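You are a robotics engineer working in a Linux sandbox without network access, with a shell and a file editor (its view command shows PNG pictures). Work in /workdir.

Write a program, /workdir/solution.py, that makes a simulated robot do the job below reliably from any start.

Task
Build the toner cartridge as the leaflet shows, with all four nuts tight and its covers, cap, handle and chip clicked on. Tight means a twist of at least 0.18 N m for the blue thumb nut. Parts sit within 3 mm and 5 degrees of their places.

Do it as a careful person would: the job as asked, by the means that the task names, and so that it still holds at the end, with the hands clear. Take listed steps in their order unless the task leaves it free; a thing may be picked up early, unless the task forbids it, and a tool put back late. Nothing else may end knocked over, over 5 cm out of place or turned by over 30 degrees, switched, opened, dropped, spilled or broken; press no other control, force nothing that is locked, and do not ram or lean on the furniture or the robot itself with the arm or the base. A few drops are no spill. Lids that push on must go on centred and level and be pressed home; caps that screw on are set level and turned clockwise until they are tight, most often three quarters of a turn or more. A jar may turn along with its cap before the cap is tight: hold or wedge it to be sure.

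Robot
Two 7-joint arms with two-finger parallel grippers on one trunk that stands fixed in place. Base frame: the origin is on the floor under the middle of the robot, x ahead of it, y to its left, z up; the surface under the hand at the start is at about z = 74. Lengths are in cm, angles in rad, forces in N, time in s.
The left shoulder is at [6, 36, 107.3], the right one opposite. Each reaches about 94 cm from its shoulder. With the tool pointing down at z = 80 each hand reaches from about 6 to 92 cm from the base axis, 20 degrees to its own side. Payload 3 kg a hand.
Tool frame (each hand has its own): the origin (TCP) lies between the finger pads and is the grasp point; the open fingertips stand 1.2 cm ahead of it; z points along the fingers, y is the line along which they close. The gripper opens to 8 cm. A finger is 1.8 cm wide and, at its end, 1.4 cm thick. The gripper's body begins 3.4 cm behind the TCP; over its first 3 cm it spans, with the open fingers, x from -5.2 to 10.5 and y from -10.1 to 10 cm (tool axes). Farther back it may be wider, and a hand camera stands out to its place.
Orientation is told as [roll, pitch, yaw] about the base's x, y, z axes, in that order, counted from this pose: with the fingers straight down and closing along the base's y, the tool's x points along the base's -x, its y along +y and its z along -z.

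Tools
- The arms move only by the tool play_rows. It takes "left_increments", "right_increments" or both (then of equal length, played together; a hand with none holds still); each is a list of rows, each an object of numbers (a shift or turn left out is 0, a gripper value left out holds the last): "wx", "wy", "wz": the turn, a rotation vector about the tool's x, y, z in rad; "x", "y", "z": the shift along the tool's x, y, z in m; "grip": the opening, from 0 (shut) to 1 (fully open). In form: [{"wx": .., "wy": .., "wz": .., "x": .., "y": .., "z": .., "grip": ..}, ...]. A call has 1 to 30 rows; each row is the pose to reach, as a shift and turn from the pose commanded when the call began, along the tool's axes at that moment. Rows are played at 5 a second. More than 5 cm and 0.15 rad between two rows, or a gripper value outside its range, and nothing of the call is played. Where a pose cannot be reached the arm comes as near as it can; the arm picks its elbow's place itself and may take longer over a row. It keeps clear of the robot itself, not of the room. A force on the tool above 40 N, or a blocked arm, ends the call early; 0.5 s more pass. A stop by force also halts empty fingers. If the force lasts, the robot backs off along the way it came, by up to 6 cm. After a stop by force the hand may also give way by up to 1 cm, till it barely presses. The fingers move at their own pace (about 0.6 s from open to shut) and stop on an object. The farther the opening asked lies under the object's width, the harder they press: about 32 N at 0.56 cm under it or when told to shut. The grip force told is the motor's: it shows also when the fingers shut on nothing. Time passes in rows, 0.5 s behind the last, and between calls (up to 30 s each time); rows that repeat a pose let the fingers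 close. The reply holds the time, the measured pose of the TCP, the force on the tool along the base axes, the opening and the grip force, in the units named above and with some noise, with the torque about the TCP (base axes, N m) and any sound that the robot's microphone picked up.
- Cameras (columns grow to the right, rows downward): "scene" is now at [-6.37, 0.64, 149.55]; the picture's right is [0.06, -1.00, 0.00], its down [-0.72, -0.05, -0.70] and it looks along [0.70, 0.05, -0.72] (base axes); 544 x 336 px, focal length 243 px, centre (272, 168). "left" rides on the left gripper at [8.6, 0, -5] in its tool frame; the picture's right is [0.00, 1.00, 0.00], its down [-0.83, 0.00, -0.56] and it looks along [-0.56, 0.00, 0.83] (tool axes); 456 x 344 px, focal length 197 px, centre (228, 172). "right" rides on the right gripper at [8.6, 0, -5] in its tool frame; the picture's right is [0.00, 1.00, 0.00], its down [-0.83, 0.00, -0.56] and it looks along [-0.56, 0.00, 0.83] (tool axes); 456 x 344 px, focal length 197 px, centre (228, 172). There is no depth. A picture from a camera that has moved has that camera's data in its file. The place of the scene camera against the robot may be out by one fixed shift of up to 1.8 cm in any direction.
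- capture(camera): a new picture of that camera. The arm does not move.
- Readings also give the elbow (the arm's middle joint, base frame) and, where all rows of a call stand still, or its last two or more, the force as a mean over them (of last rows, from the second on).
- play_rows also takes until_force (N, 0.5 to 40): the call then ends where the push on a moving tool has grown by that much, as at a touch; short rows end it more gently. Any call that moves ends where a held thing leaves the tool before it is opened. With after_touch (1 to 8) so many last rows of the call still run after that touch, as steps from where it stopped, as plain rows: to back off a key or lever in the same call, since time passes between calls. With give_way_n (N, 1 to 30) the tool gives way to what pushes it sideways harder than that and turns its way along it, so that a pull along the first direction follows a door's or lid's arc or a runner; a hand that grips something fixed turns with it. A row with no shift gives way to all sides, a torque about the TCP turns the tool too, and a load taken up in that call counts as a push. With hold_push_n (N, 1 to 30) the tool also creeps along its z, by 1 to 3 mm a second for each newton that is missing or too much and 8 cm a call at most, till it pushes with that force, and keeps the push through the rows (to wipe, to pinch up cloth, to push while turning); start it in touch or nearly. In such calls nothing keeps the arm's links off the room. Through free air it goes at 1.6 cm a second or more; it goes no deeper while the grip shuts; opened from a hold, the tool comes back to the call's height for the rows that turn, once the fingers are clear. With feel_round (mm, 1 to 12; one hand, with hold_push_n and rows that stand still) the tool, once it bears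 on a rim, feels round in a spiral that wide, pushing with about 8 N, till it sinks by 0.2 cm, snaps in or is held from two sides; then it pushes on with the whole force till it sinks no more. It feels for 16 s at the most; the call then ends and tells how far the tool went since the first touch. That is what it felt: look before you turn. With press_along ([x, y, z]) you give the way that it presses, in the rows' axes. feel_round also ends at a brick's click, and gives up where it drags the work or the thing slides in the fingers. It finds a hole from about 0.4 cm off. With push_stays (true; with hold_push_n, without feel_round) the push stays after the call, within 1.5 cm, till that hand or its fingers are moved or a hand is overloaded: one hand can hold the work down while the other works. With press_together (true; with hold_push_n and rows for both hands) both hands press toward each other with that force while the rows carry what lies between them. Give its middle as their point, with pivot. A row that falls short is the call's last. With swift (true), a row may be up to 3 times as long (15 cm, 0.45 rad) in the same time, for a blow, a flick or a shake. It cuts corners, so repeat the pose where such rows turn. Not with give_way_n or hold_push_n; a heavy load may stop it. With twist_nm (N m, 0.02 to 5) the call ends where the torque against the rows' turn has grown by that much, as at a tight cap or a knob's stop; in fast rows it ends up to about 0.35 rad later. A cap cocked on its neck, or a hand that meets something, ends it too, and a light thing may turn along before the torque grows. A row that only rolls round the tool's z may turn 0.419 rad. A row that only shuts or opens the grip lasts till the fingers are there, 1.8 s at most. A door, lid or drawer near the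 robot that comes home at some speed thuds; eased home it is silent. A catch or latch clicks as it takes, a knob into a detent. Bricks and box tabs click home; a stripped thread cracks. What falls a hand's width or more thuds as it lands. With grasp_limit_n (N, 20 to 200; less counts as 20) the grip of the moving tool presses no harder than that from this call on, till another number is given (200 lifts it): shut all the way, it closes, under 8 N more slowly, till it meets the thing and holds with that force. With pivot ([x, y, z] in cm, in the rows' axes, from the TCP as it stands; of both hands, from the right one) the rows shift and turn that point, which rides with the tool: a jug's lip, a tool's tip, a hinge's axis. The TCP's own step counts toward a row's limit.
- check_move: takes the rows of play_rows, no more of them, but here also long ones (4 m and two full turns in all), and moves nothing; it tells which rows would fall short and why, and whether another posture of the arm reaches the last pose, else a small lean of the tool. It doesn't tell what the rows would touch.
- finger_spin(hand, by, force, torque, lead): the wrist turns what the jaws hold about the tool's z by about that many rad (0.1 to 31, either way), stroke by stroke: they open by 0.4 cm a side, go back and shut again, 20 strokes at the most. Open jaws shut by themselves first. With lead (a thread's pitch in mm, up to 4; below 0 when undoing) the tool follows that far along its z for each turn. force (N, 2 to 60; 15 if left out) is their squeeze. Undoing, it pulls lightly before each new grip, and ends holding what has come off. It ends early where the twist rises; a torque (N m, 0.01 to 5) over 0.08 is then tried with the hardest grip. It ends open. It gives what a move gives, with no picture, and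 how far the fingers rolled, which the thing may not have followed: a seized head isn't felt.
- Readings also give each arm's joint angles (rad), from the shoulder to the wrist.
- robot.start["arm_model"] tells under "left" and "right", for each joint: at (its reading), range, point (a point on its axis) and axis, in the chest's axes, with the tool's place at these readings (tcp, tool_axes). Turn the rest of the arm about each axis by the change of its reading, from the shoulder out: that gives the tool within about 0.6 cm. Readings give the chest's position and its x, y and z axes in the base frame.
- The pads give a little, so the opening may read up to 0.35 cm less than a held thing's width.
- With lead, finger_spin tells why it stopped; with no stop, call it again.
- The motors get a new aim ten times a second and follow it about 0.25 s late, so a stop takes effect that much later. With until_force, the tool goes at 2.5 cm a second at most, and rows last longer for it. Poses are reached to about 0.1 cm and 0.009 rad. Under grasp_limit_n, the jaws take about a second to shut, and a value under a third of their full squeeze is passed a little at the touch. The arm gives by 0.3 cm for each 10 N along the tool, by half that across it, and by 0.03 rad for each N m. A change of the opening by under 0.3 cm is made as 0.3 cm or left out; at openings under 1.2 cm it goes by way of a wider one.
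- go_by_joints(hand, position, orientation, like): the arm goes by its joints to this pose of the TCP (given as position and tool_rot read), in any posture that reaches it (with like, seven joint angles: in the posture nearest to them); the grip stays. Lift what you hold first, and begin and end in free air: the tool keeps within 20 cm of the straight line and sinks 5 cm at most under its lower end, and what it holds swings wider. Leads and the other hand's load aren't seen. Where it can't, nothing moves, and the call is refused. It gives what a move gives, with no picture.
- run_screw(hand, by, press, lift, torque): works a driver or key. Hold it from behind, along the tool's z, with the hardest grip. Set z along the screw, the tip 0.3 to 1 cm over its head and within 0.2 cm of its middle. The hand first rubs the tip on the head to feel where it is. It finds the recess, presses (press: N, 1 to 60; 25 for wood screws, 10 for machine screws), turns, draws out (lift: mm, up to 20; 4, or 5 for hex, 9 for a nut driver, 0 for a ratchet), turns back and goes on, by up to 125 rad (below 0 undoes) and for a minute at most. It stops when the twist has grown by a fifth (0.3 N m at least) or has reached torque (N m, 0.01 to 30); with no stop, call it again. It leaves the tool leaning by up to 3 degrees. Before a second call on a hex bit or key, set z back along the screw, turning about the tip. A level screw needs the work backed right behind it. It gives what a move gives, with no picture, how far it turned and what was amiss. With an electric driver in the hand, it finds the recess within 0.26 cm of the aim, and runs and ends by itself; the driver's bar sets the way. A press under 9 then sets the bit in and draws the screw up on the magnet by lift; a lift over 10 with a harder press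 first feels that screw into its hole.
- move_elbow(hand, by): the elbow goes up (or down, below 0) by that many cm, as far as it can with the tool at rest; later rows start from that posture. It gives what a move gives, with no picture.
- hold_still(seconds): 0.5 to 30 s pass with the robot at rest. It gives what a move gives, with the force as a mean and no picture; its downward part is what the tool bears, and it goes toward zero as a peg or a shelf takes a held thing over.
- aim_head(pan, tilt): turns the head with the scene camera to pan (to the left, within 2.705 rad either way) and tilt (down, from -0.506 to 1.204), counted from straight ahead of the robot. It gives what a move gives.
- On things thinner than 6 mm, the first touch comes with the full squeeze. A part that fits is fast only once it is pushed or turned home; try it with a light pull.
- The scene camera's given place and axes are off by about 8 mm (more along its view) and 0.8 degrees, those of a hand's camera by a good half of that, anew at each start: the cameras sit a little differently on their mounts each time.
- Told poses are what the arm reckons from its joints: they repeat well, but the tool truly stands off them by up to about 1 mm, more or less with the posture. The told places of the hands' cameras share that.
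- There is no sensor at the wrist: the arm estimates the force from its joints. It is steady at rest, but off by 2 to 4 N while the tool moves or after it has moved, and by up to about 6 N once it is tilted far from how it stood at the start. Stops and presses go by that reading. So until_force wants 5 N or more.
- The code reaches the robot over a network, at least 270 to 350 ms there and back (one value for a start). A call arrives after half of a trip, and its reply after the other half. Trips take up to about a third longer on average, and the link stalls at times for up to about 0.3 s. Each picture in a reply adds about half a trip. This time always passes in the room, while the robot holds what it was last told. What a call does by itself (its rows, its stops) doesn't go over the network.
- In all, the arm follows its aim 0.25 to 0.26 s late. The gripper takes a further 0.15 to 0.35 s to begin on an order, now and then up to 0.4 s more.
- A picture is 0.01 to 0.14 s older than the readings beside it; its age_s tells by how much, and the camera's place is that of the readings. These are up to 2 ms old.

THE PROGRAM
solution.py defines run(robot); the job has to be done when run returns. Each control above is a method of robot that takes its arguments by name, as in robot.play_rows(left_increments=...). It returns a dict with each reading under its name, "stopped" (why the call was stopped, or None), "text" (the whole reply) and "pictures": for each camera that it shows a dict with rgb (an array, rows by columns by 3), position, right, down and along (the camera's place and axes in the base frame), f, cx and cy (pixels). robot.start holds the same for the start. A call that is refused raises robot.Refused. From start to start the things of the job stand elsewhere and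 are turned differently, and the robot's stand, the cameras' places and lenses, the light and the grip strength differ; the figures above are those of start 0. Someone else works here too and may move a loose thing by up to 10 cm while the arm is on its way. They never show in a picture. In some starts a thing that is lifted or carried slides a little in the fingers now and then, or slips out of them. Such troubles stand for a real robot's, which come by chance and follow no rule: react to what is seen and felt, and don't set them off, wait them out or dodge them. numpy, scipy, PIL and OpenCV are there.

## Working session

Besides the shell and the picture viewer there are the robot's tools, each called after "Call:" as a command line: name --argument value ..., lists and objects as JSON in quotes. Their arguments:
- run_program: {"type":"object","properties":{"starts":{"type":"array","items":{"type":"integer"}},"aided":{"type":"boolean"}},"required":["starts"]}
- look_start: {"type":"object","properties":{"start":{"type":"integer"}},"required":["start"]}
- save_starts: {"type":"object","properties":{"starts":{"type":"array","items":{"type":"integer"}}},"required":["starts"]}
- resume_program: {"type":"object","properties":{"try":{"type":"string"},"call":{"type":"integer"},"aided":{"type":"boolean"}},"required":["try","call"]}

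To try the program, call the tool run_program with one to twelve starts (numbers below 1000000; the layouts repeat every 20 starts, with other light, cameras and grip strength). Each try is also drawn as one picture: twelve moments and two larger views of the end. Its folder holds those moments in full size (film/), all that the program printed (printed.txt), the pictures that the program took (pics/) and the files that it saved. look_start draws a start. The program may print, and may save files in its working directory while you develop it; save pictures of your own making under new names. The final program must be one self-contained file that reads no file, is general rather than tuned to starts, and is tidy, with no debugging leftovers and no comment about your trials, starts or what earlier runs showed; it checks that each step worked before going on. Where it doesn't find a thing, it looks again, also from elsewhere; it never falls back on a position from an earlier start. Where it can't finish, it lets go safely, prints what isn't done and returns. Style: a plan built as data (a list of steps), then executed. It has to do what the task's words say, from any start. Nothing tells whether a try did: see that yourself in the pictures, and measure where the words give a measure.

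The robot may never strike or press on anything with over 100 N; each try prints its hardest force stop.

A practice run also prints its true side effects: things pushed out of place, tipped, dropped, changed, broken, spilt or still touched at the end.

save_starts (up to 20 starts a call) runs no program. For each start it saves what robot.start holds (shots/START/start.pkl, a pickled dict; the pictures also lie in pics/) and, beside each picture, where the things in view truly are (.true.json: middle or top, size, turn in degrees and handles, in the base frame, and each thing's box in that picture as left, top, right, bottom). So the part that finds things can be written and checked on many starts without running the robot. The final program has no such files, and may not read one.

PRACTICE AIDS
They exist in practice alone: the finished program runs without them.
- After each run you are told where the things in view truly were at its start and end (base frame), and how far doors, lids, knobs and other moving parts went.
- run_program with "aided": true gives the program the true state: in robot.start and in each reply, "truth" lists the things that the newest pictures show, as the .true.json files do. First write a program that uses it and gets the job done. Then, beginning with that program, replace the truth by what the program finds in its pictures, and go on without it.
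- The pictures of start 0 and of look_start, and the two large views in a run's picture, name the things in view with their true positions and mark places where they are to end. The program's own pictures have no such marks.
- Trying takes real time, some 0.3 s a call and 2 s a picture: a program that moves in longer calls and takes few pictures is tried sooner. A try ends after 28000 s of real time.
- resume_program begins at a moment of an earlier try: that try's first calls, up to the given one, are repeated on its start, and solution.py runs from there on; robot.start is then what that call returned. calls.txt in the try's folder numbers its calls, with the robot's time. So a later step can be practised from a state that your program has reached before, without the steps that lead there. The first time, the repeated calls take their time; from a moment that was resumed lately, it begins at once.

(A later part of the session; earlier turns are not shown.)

```bash
cd /workdir && ls && wc -l src/*
```

```text
ba.py
build.py
cal203.pkl
dbg.py
dev.py
dims1.py
dims2.py
dims3.py
dims4.py
dims5.py
dims6.py
dry.py
ed.py
ev.py
g.py
lg.sh
lib0.py
m.py
old
only.sh
pal.py
pics
resume.py
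runs
shots
solution.py
src
start0
t1.py
t2.py
t3.py
t4.py
t5.py
t6.py
v
views1.py
x1.py
x2.py
x3.py
x4.py
x5.py
x6.py
xlib.py
  302 src/10_geometry.py
  129 src/20_shapes.py
  219 src/30_fit.py
  146 src/40_kinds.py
  113 src/45_search.py
  141 src/50_arms.py
  203 src/60_world.py
  167 src/70_planning.py
   78 src/80_survey.py
  351 src/85_skills.py
   63 src/90_plan.py
 1912 total
```

```bash
cd /workdir && cat src/10_geometry.py src/20_shapes.py src/30_fit.py
```

```text
"""Builds the toner cartridge of the leaflet with two arms.

Every thing is known by its shape and colours and is found in the pictures of the hand cameras.
PLAN, at the end, lists the steps. Lengths are in cm, angles in rad; a pose is a 4 x 4 matrix.
"""
import contextlib
import functools
import itertools
import math
from dataclasses import dataclass

import cv2
import numpy as np
from scipy import ndimage
from scipy.spatial import cKDTree
from scipy.spatial.transform import Rotation

# ---------------------------------------------------------------- poses

X, Y, Z = np.eye(3)
HALF = math.pi / 2
RANDOM = np.random.default_rng(0)


def unit(v):
    return v / np.maximum(np.linalg.norm(v, axis=-1, keepdims=True), 1e-9)


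def wrap(angle):
    return (angle + math.pi) % (2 * math.pi) - math.pi


def pose(at=(0, 0, 0), turn=np.eye(3)):
    """One pose, or many if given many places or turns."""
    at, turn = np.asarray(at, float), np.asarray(turn, float)
    out = np.tile(np.eye(4), np.broadcast_shapes(at.shape[:-1], turn.shape[:-2]) + (1, 1))
    out[..., :3, 3], out[..., :3, :3] = at, turn
    return out


def shift(x=0.0, y=0.0, z=0.0):
    return pose((x, y, z))


def spin(vector):
    return pose(turn=Rotation.from_rotvec(vector).as_matrix())


def flat(x, y, z, yaw=0.0):
    return shift(x, y, z) @ spin(Z * yaw)


def inverse(frame):
    return np.linalg.inv(frame)


def apply(frame, points):
    return np.asarray(points, float) @ frame[:3, :3].T + frame[:3, 3]


def twist(frame):
    """Shift and rotation vector of a pose."""
    return np.r_[frame[:3, 3], Rotation.from_matrix(frame[:3, :3]).as_rotvec()]


def untwist(six):
    return pose(six[..., :3]) @ spin(six[..., 3:])


def heading(frame):
    return math.atan2(frame[1, 0], frame[0, 0])


def turn_between(a, b):
    """The shortest turn that takes direction a to direction b."""
    return spin(unit(np.cross(a, b)) * math.acos(np.clip(np.dot(a, b), -1, 1)))


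def slant(frame):
    """Angle between a pose's z and the vertical."""
    return np.arccos(np.clip(frame[..., 2, 2], -1, 1))


def apart(a, b):
    """Distance and angle between two poses."""
    trace = (a[..., :3, :3] * b[..., :3, :3]).sum((-2, -1))
    return np.linalg.norm(a[..., :3, 3] - b[..., :3, 3], axis=-1), np.arccos(np.clip((trace - 1) / 2, -1, 1))


def alike(a, b, distance, angle):
    gap, turn = apart(a, b)
    return (gap < distance) & (turn < angle)


def spaced(low, high, step):
    count = max(1, int(round((high - low) / step)))
    return low + (np.arange(count) + 0.5) * (high - low) / count


def grid(*axes):
    return np.stack(np.meshgrid(*axes, indexing="ij"), -1).reshape(-1, len(axes))


def some(count, total):
    """So many indices, spread evenly over a total."""
    return np.linspace(0, total - 1, count).round().astype(int)


# ---------------------------------------------------------------- shapes

# Each paint: two tints (log red / green, log blue / green) between which it lies, how far it
# strays from them, and the range of its log brightness.
PALETTE = {
    "slate": ((-0.07, 0.045), (-0.05, 0.025), 0.025, 3.9, 5.3),
    "black": ((0.01, -0.01), (0.13, -0.17), 0.032, 0.0, 4.5),
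    "grey": ((0.0, 0.0), (0.02, -0.02), 0.02, 4.15, 5.0),
    "white": ((0.025, -0.04), (0.055, -0.11), 0.028, 4.6, 6.0),
    "cream": ((0.05, -0.11), (0.085, -0.17), 0.025, 4.3, 5.6),
    "brown": ((0.25, -0.38), (0.36, -0.56), 0.04, 4.0, 5.1),
    "yellow": ((0.1, -0.45), (0.16, -0.95), 0.05, 4.0, 5.5),
    "teal": ((-0.3, -0.04), (-0.9, -0.08), 0.05, 3.5, 5.2),
    "orange": ((0.45, -0.42), (0.66, -0.95), 0.06, 3.8, 5.4),
    "blue": ((-0.22, 0.25), (-0.5, 0.5), 0.05, 3.4, 5.3),
    "red": ((0.55, -0.08), (1.1, -0.18), 0.08, 3.3, 5.2),
    "green": ((-0.25, -0.38), (-0.46, -0.72), 0.06, 3.5, 5.3),
    "circuit": ((-0.25, -0.2), (0.15, -0.6), 0.1, 2.5, 4.8),
}
PAINTS = list(PALETTE)
DIRECTIONS = np.array([(math.sqrt(1 - z * z) * math.cos(2.4 * i), math.sqrt(1 - z * z) * math.sin(2.4 * i), z)
                       for i, z in enumerate(spaced(-1, 1, 2 / 64))])


class Shape:
    """A thing made of boxes and rods along its axes.

    lines holds the edges that show in pictures (point, direction); skin holds points of its
    surface (point, index of the paint there).
    """

    def __init__(self, paint="black", step=0.5):
        self.paint, self.step = paint, step
        self.boxes, self.rods = np.zeros((0, 2, 3)), []
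        self.lines, self.skin = np.zeros((0, 6)), np.zeros((0, 4))
        self.sketches = {}

    def line(self, a, b):
        way = unit(np.subtract(b, a, dtype=float))
        points = a + np.outer(spaced(0, math.dist(a, b), self.step), way)
        self.lines = np.r_[self.lines, np.c_[points, np.tile(way, (len(points), 1))]]
        return self

    def loop(self, xs, ys, zs):
        """The edges of a rectangle: one of the three is a number, the others are ranges."""
        corners = grid(*[np.atleast_1d(v) for v in (xs, ys, zs)])
        for a, b in ((0, 1), (1, 3), (3, 2), (2, 0)):
            self.line(corners[a], corners[b])
        return self

    def circle(self, centre, axis, radius):
        along, u, v = np.roll(np.eye(3), -axis, 0)
        angles = spaced(0, 2 * math.pi, min(self.step / radius, 0.5))[:, None]
        out = u * np.cos(angles) + v * np.sin(angles)
        return np.c_[centre + radius * out, np.cross(along, out)]

    def ring(self, centre, axis, radius):
        self.lines = np.r_[self.lines, self.circle(centre, axis, radius)]
        return self

    def coat(self, points, paint):
        self.skin = np.r_[self.skin, np.c_[points, np.full(len(points), PAINTS.index(paint or self.paint))]]

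    def label(self, xs, ys, zs, paint):
        """A rectangle of another paint on one of the faces."""
        low, high = np.array([(np.min(v), np.max(v)) for v in (xs, ys, zs)]).T
        under = ((self.skin[:, :3] > low - 0.05) & (self.skin[:, :3] < high + 0.05)).all(1)
        self.skin[under, 3] = PAINTS.index(paint)
        return self.loop(xs, ys, zs)

    def box(self, xs, ys, zs, edges="all", paint=None):
        spans = xs, ys, zs = sorted(xs), sorted(ys), sorted(zs)
        self.boxes = np.r_[self.boxes, np.array(spans, float).T[None]]
        for face in range(3):
            self.coat(grid(*[span if i == face else spaced(*span, self.step) for i, span in enumerate(spans)]), paint)
        if edges:
            self.loop(xs, ys, zs[1])
        if edges == "all":
            self.loop(xs, ys, zs[0])
            for x, y in itertools.product(xs, ys):
                self.line((x, y, zs[0]), (x, y, zs[1]))
        return self

    def rod(self, centre, axis, span, radius, rims=(0, 1), outlined=True, paint=None):
        centre, along = np.array(centre, float), np.eye(3)[axis]
        self.rods.append((centre, axis, sorted(span), radius, outlined))
        hoops = [(station, radius) for station in spaced(*sorted(span), self.step)]
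        for station, size in hoops + list(itertools.product(span, spaced(0, radius, self.step))):
            self.coat(self.circle(centre + along * station, axis, size)[:, :3], paint)
        for end in rims:
            self.ring(centre + along * span[end], axis, radius)
        return self

    def add(self, other, frame):
        """Joins another shape to this one; the frame turns it by quarter turns about z only."""
        turn = frame[:3, :3].round()
        self.boxes = np.r_[self.boxes, np.sort(apply(frame, other.boxes), axis=1)]
        for centre, axis, span, radius, outlined in other.rods:
            along = turn[:, axis]
            self.rods.append((apply(frame, centre), int(np.abs(along).argmax()),
                              sorted(np.multiply(span, along.sum())), radius, outlined))
        self.lines = np.r_[self.lines, np.c_[apply(frame, other.lines[:, :3]), other.lines[:, 3:] @ turn.T]]
        self.skin = np.r_[self.skin, np.c_[apply(frame, other.skin[:, :3]), other.skin[:, 3]]]
        return self

    def edges(self, eye):
        """Edge points and their directions, with the outlines of the rods as seen from eye."""
        lines = [self.lines]
        for centre, axis, span, radius, outlined in self.rods:
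            along = np.eye(3)[axis]
            out = (eye - centre) * (1 - along)
            near = min(radius / max(np.linalg.norm(out), 1e-6), 1.0)
            stations = centre + np.outer(spaced(*span, self.step), along)
            for side in (-1, 1) if outlined else ():
                rim = near * unit(out) + side * math.sqrt(1 - near ** 2) * np.cross(along, unit(out))
                lines.append(np.c_[stations + radius * rim, np.tile(along, (len(stations), 1))])
        return np.hsplit(np.concatenate(lines), 2)

    def hides(self, eye, points, grow=-0.03):
        """Which of the points lie behind this shape as seen from eye."""
        rays = points - eye
        rays = np.where(np.abs(rays) < 1e-9, 1e-9, rays)
        a = (self.boxes[:, 0] - grow - eye).T[..., None] / rays.T[:, None]
        b = (self.boxes[:, 1] + grow - eye).T[..., None] / rays.T[:, None]
        enter, leave = np.minimum(a, b).max(0), np.maximum(a, b).min(0)
        hidden = ((enter < leave) & (enter < 1) & (leave > 0)).any(0)
        for centre, axis, span, radius, _ in self.rods:
            across = 1 - np.eye(3)[axis]
            start, way = (eye - centre) * across, rays * across
            square = (way ** 2).sum(1) + 1e-12
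            middle = -(way @ start) / square
            half = np.sqrt(np.maximum(middle ** 2 - (start @ start - (radius + grow) ** 2) / square, 0))
            ends = (centre[axis] + np.array([[span[0] - grow], [span[1] + grow]]) - eye[axis]) / rays[:, axis]
            enter, leave = np.maximum(middle - half, ends.min(0)), np.minimum(middle + half, ends.max(0))
            hidden |= (enter < leave) & (enter < 1) & (leave > 0)
        return hidden

    def distance(self, points):
        """How far each point is from this shape; below zero inside it."""
        middles, halves = self.boxes.mean(1), (self.boxes[:, 1] - self.boxes[:, 0]) / 2
        gaps = [np.abs(points.T[:, None] - middles.T[..., None]) - halves.T[..., None]]
        for centre, axis, span, radius, _ in self.rods:
            offset = np.roll((points - centre).T, -axis, 0)
            axial = np.abs(offset[0] - (span[0] + span[1]) / 2) - (span[1] - span[0]) / 2
            gaps.append(np.array([np.hypot(offset[1], offset[2]) - radius, axial, np.minimum(axial, 0)])[:, None])
        gaps = np.concatenate(gaps, 1)
        return (np.sqrt((np.maximum(gaps, 0) ** 2).sum(0)) + np.minimum(gaps.max(0), 0)).min(0)

    def corners(self):
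        """The corners of its boxes and points on the rims of its rods."""
        rims = [self.circle(centre + np.eye(3)[axis] * end, axis, radius)[:, :3]
                for centre, axis, span, radius, _ in self.rods for end in span]
        return np.concatenate([grid(*box.T) for box in self.boxes] + rims)

    def middle(self):
        return (self.corners.min(0) + self.corners.max(0)) / 2

    def radius(self):
        return float(np.linalg.norm(np.ptp(self.corners, axis=0))) / 2

    def lowest(self, frames):
        """The height of its lowest point, at one pose or at many."""
        return (frames[..., 2, :3] @ self.corners.T).min(-1) + frames[..., 2, 3]

    def sketch(self, direction, count=64):
        """The shape as seen from one of DIRECTIONS.

        Gives points on its skin with their paints, points on its edges with their directions, and
        points just outside its outline.
        """
        if direction not in self.sketches:
            view = DIRECTIONS[direction]
            eye = self.middle + 60 * view
            skin = self.skin[RANDOM.permutation(len(self.skin))[:12 * count]]
            skin = skin[~self.hides(eye, skin[:, :3])]
            around = 0.4 * self.step * unit(np.cross(view, DIRECTIONS[some(6, 64)] + 0.01))
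            inner = np.all([self.hides(eye, eye + 2 * (skin[:, :3] + off - eye), 0) for off in around], axis=0)
            skin = skin[inner] if inner.sum() > 8 else skin
            points, ways = self.edges(eye)
            shown = ~self.hides(eye, points) & (np.abs(ways @ view) < 0.95)
            points, ways = points[shown], ways[shown]
            rarity = (np.abs(ways @ ways[some(40, len(ways))].T) > 0.9).sum(1).clip(2) ** -0.6
            drawn = np.searchsorted(np.cumsum(rarity), spaced(0, rarity.sum(), rarity.sum() / (3 * count)))
            points, ways = points[drawn], ways[drawn]
            across = unit(np.cross(ways, view)) * min(1.2 * self.step, 0.6)
            halo = np.r_[points + across, points - across]
            halo = halo[~self.hides(eye, eye + 2 * (halo - eye), 0.5 * min(self.step, 0.5))]
            edges = some(count, len(points))
            self.sketches[direction] = np.c_[skin[some(count, len(skin))], points[edges], ways[edges],
                                             halo[some(count, len(halo))]].astype(np.float32)
        return self.sketches[direction]


# ---------------------------------------------------------------- the things

TABLE, PLATE, RAIL, TIP = 74.0, 0.58, 1.5, 1.22
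WALL, END_WALL = 3.6, 3.8
STUD_X, PIN_X, HOPPER_X = -2.34, 7.05, -5.27
SLOTS = {"auger": (-5.245, 1.6), "supply": (-0.437, 1.67), "developer": (1.463, 2.06),
         "drum": (3.815, 1.9), "charge": (5.765, 2.46)}


def housing_shape():
    """x points to the rear, y to the left; the origin is under the middle of the box."""
    shape = Shape().box((-7.84, 7.84), (-14, 14), (0.06, 0.3), edges=None).loop((-7.84, 7.84), (-14, 14), 0.06)
    for xs in ((-7.84, -7.27), (-3.23, -1.49), (6.88, 7.84)):
        shape.box(xs, (-12.6, 12.6), (0, WALL - 0.03), edges="top")
    cuts = [-7.84] + [x + side for x, _ in SLOTS.values() for side in (-0.345, 0.345)] + [7.84]
    for side in (-1, 1):
        ys = (side * 12.6, side * 14)
        for front, rear in zip(cuts[::2], cuts[1::2]):
            shape.box((front, rear), ys, (0, END_WALL - 0.2), edges=None)
            shape.box((front + 0.185 * (front > -7), rear - 0.185 * (rear < 7)), ys, (3.5, END_WALL), edges="top")
        for x in cuts:
            shape.line((x, ys[1], 0 if abs(x) > 7 else 2.4), (x, ys[1], END_WALL - 0.2))
        for x, bottom in SLOTS.values():
            shape.box((x - 0.345, x + 0.345), ys, (0, bottom), edges=None)
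        shape.box((2.3, 2.9), (side * 12.15, side * 12.6), (0, WALL), edges=None)
        for x, y, top, radius in ((STUD_X, 6.2, 5.45, 0.3), (STUD_X, 13.3, 5.9, 0.3),
                                  (PIN_X, 13.3, 4.65, 0.25), (7.3, 9, 4.0, 0.25)):
            shape.rod((x, side * y, 0), 2, (WALL, top), radius, (), False, "white" if top > 5 else None)
    shape.box((-9.43, -7.84), (7.85, 11.2), (0.06, 1.53)).box((-8.9, -8.56), (8.84, 10.22), (1.53, 2.3), edges=None)
    return shape.label(-7.84, (-8.8, 0.3), (0.75, 3.1), "white")


def roller_shape(paint, radius, core=None):
< truncated lines 338-361 >
...etering_shape():
    shape = Shape("white", 0.4).box((-12.28, 12.28), (-0.7, 0.7), (0, 0.58))
    shape.box((-11.8, 11.8), (0.7, 2.71), (0, 0.16), edges="top", paint="brown")
    return shape.ring((-6.2, 0, 0.58), 2, 0.335).ring((6.2, 0, 0.58), 2, 0.335)


def guard_shape():
    shape = Shape("orange", 0.4).box((-12.2, 12.2), (-2.64, 2.64), (0, 0.26), edges="top")
    shape.box((-2.97, 2.97), (-0.3, 0.2), (0.26, 1.95))
    return shape.ring((-9, 2.09, 0.26), 2, 0.29).ring((9, 2.09, 0.26), 2, 0.29)


def nut_shape():
    shape = Shape("blue", 0.2).rod((0, 0, 0), 2, (0.5, 1.5), 1.3).rod((0, 0, 0), 2, (0, 0.5), 0.7, rims=(0,))
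    return shape.ring((0, 0, 1.5), 2, 0.31).ring((0, 0, 0), 2, 0.31)


def cap_shape():
    return Shape("red", 0.2).rod((0, 0, 0), 2, (0, 1.42), 1.29).ring((0, 0, 0), 2, 0.95)


def chip_shape():
    shape = Shape("cream", 0.2).box((-1.29, 1.29), (-0.56, 0.56), (0, 1.48))
    return shape.label((-1.2, 1.2), (-0.47, 0.47), 1.48, "circuit")


def handle_shape():
    shape = Shape("green", 0.3).box((-3.55, 3.55), (-0.74, 0.74), (2.05, 2.75))
    for side in (-1, 1):
        shape.box((side * 2.4, side * 3.58), (-0.78, 0.78), (0, 2.05))
    return shape


def mat_shape():
    return Shape("slate", 0.7).box((-5.47, 5.47), (-14, 14), (0.03, PLATE))


def tray_shape():
    shape = Shape("slate", 0.8).box((-15.97, 15.97), (-13.46, 13.46), (0.03, PLATE))
    for x in (-7, 7):
        shape.box((x - 0.38, x + 0.38), (-12.95, 12.95), (PLATE, RAIL), edges="top")
    for x in (-12.5, -3.5, 3.5, 12.5):
        shape.box((x - 0.38, x + 0.38), (-12.35, -9.2), (PLATE, RAIL), edges="top")
    return shape


def rack_shape():
    shape = Shape("slate", 0.8).box((-15.96, 15.96), (-13.42, 13.42), (0.03, PLATE))
    for x in (-13.2, 13.2):
        shape.box((x - 0.4, x + 0.4), (-12.8, 12.8), (PLATE, 2.9), edges="top")
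    return shape


def leaflet_shape():
    """A board wider than the leaflet, to keep clear of."""
    return Shape("white", 2.0).box((0, 0.6), (-32, 32), (0, 30), edges=None)


@functools.lru_cache(maxsize=None)
def hand_shape(opening, whole=True):
    """A hand with its camera and wrist, or only what that camera sees of it, in the tool frame."""
    shape = Shape("black", 1.0).box((-2.1, 2.1), (-10.3, 10.3), (-5.5, -3.3))
    for side in (-1, 1):
        inner = side * opening / 2
        shape.box((-0.9, 0.9), (inner, inner + side * 1.4), (-0.6, TIP), edges=None)
        shape.box((-1.0, 1.0), (inner + side * 0.8, inner + side * 2.0), (-1.4, -0.6), edges=None)
        shape.box((-1.1, 1.1), (inner + side * 0.8, inner + side * 2.6), (-3.6, -1.4), edges=None)
    if whole:
        shape.box((-2.1, 2.1), (-10.3, 10.3), (-10.5, -5.5)).box((-5.35, 0), (-1.8, 1.8), (-8.5, -4.45))
        shape.box((2, 11.15), (-1.5, 1.5), (-8.5, -4.75)).rod((0, 0, 0), 2, (-26, -10.5), 5.2, rims=())
    return shape


# ---------------------------------------------------------------- fitting shapes to pictures

def tints(rgb):
    """log red / green, log blue / green and log brightness of each pixel."""
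    logs = np.log(cv2.GaussianBlur(np.asarray(rgb, np.float32), (0, 0), 0.7) + 8)
    return np.stack([logs[..., 0] - logs[..., 1], logs[..., 2] - logs[..., 1], logs.mean(-1)], -1)


def colour_cast(rgb):
    """How far a camera's colours are off, judged by the slate-blue plates beside the wooden table."""
    slate, wood = np.array([-0.06, 0.038, 4.77]), np.array([0.18, -0.28])
    values = tints(rgb).reshape(-1, 3)
    values = values[values[:, 2] > 4.2]
    counts = np.histogram2d(values[:, 0], values[:, 1], 160, [(-0.8, 0.8)] * 2)[0]
    casts = grid(*[np.arange(-0.22, 0.225, 0.01)] * 2)
    support = [ndimage.gaussian_filter(counts, blur)[tuple(((casts + tint + 0.8) * 100).astype(int).T)]
               for tint, blur in ((slate[:2], 1.5), (wood, 4))]
    plates = np.linalg.norm(values[:, :2] - slate[:2] - casts[np.argmax(support[0] * support[1])], axis=1) < 0.04
    return np.median(values[plates], axis=0) - slate if plates.any() else np.zeros(3)


class Picture:
    """A picture, the pose of its camera (right, down, along), and the hands that stood in front of it."""

    def __init__(self, data, name, mount=np.eye(4), cast=0.0, hands=()):
        axes = np.stack([data["right"], data["down"], data["along"]], 1)
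        self.name, self.cast, self.hands = name, cast, list(hands)
        self.told = pose(data["position"], Rotation.from_matrix(axes).as_matrix())
        self.camera = self.told @ mount
        self.focal, self.middle = data["f"], np.array([data["cx"], data["cy"]])
        self.rgb = np.asarray(data["rgb"], np.float32)
        self.size = np.array(self.rgb.shape[1::-1])
        self.maps = {}

    @property
    def eye(self):
        return self.camera[:3, 3]

    def project(self, points):
        local = (points - self.eye) @ self.camera[:3, :3]
        return self.middle + self.focal * local[..., :2] / np.maximum(local[..., 2:], 1e-3)

    def rays(self, pixels):
        flat_part = (np.asarray(pixels, float) - self.middle) / self.focal
        return unit(np.concatenate([flat_part, np.ones_like(flat_part[..., :1])], -1) @ self.camera[:3, :3].T)

    def on_level(self, pixels, height):
        rays = self.rays(pixels)
        return self.eye + rays * (height - self.eye[2]) / np.minimum(rays[..., 2:], -1e-3)

    def inside(self, pixels, border=3):
        return ((pixels > border) & (pixels < self.size - border)).all(-1)

    def shows(self, points, others=()):
        """Which points are in the picture and not behind a hand or another body."""
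        shown = self.inside(self.project(points))
        for shape, frame in self.hands + list(others):
            back = inverse(frame)
            shown[shown] = ~shape.hides(apply(back, self.eye), apply(back, points[shown]), 0.08)
        return shown

    def sample(self, pixels, image=None):
        """Values of the picture, or of an image of its size, at these pixels."""
        image = self.rgb if image is None else image
        spots = pixels.reshape(-1, 2).astype(np.float32) - 0.5
        padded = np.resize(spots, (-(-max(len(spots), 1) // 512) * 512, 2)).reshape(-1, 512, 2)
        values = cv2.remap(image, padded, None, cv2.INTER_LINEAR, borderMode=cv2.BORDER_REPLICATE)
        return values.reshape((-1,) + image.shape[2:])[:len(spots)].reshape(pixels.shape[:-1] + image.shape[2:])

    def evidence(self, blur):
        """For each pixel, spread by blur: how like each paint it is, the doubled angle of the edge
        there (two values), and whether it is free of the hands."""
        if not self.maps:
            tint = tints(self.rgb) - np.float32(self.cast)
            maps = []
            for a, b, stray, darkest, lightest in PALETTE.values():
                way, off = np.float32(b) - np.float32(a), tint[..., :2] - np.float32(a)
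                off -= np.clip(off @ way / (way @ way), 0, 1)[..., None] * way
                shade = np.maximum(np.maximum(darkest - tint[..., 2], tint[..., 2] - lightest), 0)
                maps.append(1 / (1 + ((off ** 2).sum(-1) / (1.5 * stray) ** 2 + (shade / 0.15) ** 2) ** 2))
            smooth = cv2.GaussianBlur(np.sqrt(self.rgb + 10), (0, 0), 0.8)
            gx, gy = (cv2.Sobel(smooth, cv2.CV_32F, *order) / 8 for order in ((1, 0), (0, 1)))
            xx, yy, xy = (gx * gx).sum(2), (gy * gy).sum(2), (gx * gy).sum(2)
            maps += [(xx - yy) / (xx + yy + 0.15), 2 * xy / (xx + yy + 0.15)]
            self.maps[0] = np.stack(maps, -1).astype(np.float32)
        if blur not in self.maps:
            free = np.zeros(self.rgb.shape[:2], np.float32)
            free[2:-2, 2:-2] = 1
            for shape, frame in self.hands:
                for box in shape.boxes:
                    corners = apply(frame, grid(*box.T))
                    if ((corners - self.eye) @ self.camera[:3, 2] > 1).all():
                        cv2.fillConvexPoly(free, cv2.convexHull(self.project(corners).astype(np.int32)), 0)
            spread = cv2.GaussianBlur(self.maps[0], (0, 0), blur)
            spread[..., -2:] *= math.hypot(1, blur / 1.5)
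            self.maps[blur] = np.dstack([spread, free])
        return self.maps[blur]

    def rate(self, shape, frames, blur=0.7, skip=1):
        """How well the shape at each of the poses explains the picture, and how much of it is in view."""
        maps = self.evidence(blur).reshape(-1, len(PAINTS) + 3)
        local = (inverse(self.camera) @ frames).astype(np.float32)
        turns, places = local[:, :3, :3].transpose(0, 2, 1), local[:, None, :3, 3]
        eyes = -(turns @ places.transpose(0, 2, 1))[..., 0] - shape.middle
        used, index = np.unique((eyes @ DIRECTIONS.T).argmax(1), return_inverse=True)
        sketch = np.array([shape.sketch(direction)[::skip] for direction in used])[index]

        def spots(points):
            seen = points @ turns + places
            flat_part = seen[..., :2] / np.maximum(seen[..., 2:], 1)
            pixels = np.clip(flat_part * self.focal + np.float32(self.middle), 0, self.size - 1).astype(int)
            return pixels[..., 1] * self.size[0] + pixels[..., 0], flat_part

        (skin, _), (edge, rays), (halo, _) = spots(sketch[..., :3]), spots(sketch[..., 4:7]), spots(sketch[..., 10:])
        ways = sketch[..., 7:10] @ turns
        dx, dy = np.moveaxis(unit(ways[..., :2] - rays * ways[..., 2:]), -1, 0)
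        along_edge = np.maximum(maps[edge, -3] * (dy * dy - dx * dx) - maps[edge, -2] * 2 * dx * dy, -0.2)
        merit = ((maps[skin, sketch[..., 3].astype(int)] - 0.3) * maps[skin, -1]
                 + (0.1 - 0.6 * maps[halo, PAINTS.index(shape.paint)]) * maps[halo, -1]
                 + (along_edge - 0.2) * maps[edge, -1])
        return merit.mean(1), maps[skin, -1].mean(1)

    def edges_of(self, shape, frame, others=()):
        """The edge points of a body that should show, their pixels and the normals there."""
        eye = apply(inverse(frame), self.eye)
        points, tangents = shape.edges(eye)
        keep = self.inside(self.project(apply(frame, points)))
        keep[keep] = ~shape.hides(eye, points[keep])
        keep[keep] = self.shows(apply(frame, points[keep]), others)
        points, tangents = apply(frame, points[keep]), tangents[keep] @ frame[:3, :3].T
        pixels = self.project(points)
        ways = self.project(points + 0.01 * tangents) - pixels
        seen_across = np.linalg.norm(np.cross(unit(points - self.eye), tangents), axis=1) > 0.25
        normals = unit(ways)[:, ::-1] * [1, -1]
        return points[seen_across], pixels[seen_across], normals[seen_across]

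    def nearest_edges(self, pixels, normals, reach):
        """For each pixel, how far along its normal the likeliest edge lies, and its strength."""
        steps = np.arange(-reach - 1.0, reach + 1.01, 0.5)
        spots = pixels[:, None] + normals[:, None] * steps[:, None]
        sideways = (normals[:, ::-1] * [1, -1])[:, None]
        profile = sum(self.sample(spots + sideways * side) for side in (-0.8, 0, 0.8)) / 3
        slope = np.linalg.norm(ndimage.gaussian_filter1d(profile, 1.0, axis=1, order=1), axis=2) * 2
        left, centre, right = slope[:, :-2], slope[:, 1:-1], slope[:, 2:]
        peak = (centre > left) & (centre >= right) & (centre > 0.2 * slope.max(1, keepdims=True))
        merit = peak * np.sqrt(centre) * np.exp(-(steps[1:-1] / reach) ** 2)
        rows, best = np.arange(len(pixels)), merit.argmax(1)
        a, b, c = left[rows, best], centre[rows, best], right[rows, best]
        offset = steps[1:-1][best] + 0.25 * (a - c) / np.minimum(a - 2 * b + c, -1e-6)
        found = merit[rows, best] > 0
        return np.where(found, offset, reach), b * found


@dataclass(eq=False)
class Body:
    """A shape at a pose. play: how far a fit may shift and turn it along its own axes."""
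    shape: Shape
    frame: np.ndarray
    play: tuple = (1e-4,) * 6
    name: str = ""
    match: float = 0.0
    rating: float = 0.0

    @property
    def centre(self):
        return apply(self.frame, self.shape.middle)

    @property
    def merit(self):
        return self.match + self.rating


def fit(pictures, bodies, others=(), mounts=None, reaches=(5, 3, 2, 1.5, 1.5)):
    """Moves the bodies until their edges lie on those in the pictures.

    mounts names the cameras that may be corrected too, each with its play. Sets each body's match,
    the share of its edge points that lie on an edge, and returns the cameras' corrections.
    """
    mounts = mounts or {}
    slots = {name: 6 * (len(bodies) + i) for i, name in enumerate(mounts)}
    weights = 1 / np.concatenate([body.play for body in bodies] + list(mounts.values())) ** 2
    state = np.zeros(len(weights))
    frames, cameras = [body.frame for body in bodies], [picture.camera for picture in pictures]
    for reach in reaches:
        rows, errors, strengths, owners = [], [], [], []
        for picture, (i, body) in itertools.product(pictures, enumerate(bodies)):
            rest = [(b.shape, b.frame) for b in bodies if b is not body] + list(others)
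            points, pixels, normals = picture.edges_of(body.shape, body.frame, rest)
            error, strength = picture.nearest_edges(pixels, normals, reach)
            local = (points - picture.eye) @ picture.camera[:3, :3]
            pull = np.c_[normals, -(normals * local[:, :2]).sum(1) / local[:, 2]] * picture.focal / local[:, 2:]
            own = pull @ picture.camera[:3, :3].T @ body.frame[:3, :3]
            row = np.zeros((len(points), len(state)))
            row[:, 6 * i:6 * i + 6] = np.c_[own, np.cross(apply(inverse(body.frame), points), own)]
            if picture.name in slots:
                row[:, slots[picture.name]:slots[picture.name] + 6] = -np.c_[pull, np.cross(local, pull)]
            rows.append(row)
            errors.append(error)
            strengths.append(strength)
            owners.append(np.full(len(points), i))
        rows, errors, strengths, owners = map(np.concatenate, (rows, errors, strengths, owners))
        trust = strengths ** 2 / (strengths ** 2 + 8.0 ** 2)
        step = np.zeros(len(state))
        for scale in (0.6, 0.4, 0.3, 0.3):
            weight = trust / (1 + ((errors - rows @ step) / (scale * reach)) ** 2) ** 2
            normal = rows.T @ (rows * weight[:, None]) + np.diag(weights)
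            step = np.linalg.solve(normal, rows.T @ (weight * errors) - weights * state)
        state += step
        for i, body in enumerate(bodies):
            body.frame = frames[i] @ untwist(state[6 * i:6 * i + 6])
        for picture, camera in zip(pictures, cameras):
            if picture.name in slots:
                picture.camera = camera @ untwist(state[slots[picture.name]:][:6])
    on_edge = (strengths > 4) * np.exp(-((errors - rows @ step) / 0.9) ** 2)
    for i, body in enumerate(bodies):
        body.match = float(on_edge[owners == i].sum() / max((owners == i).sum(), 12))
    return {name: untwist(state[slot:slot + 6]) for name, slot in slots.items()}
```

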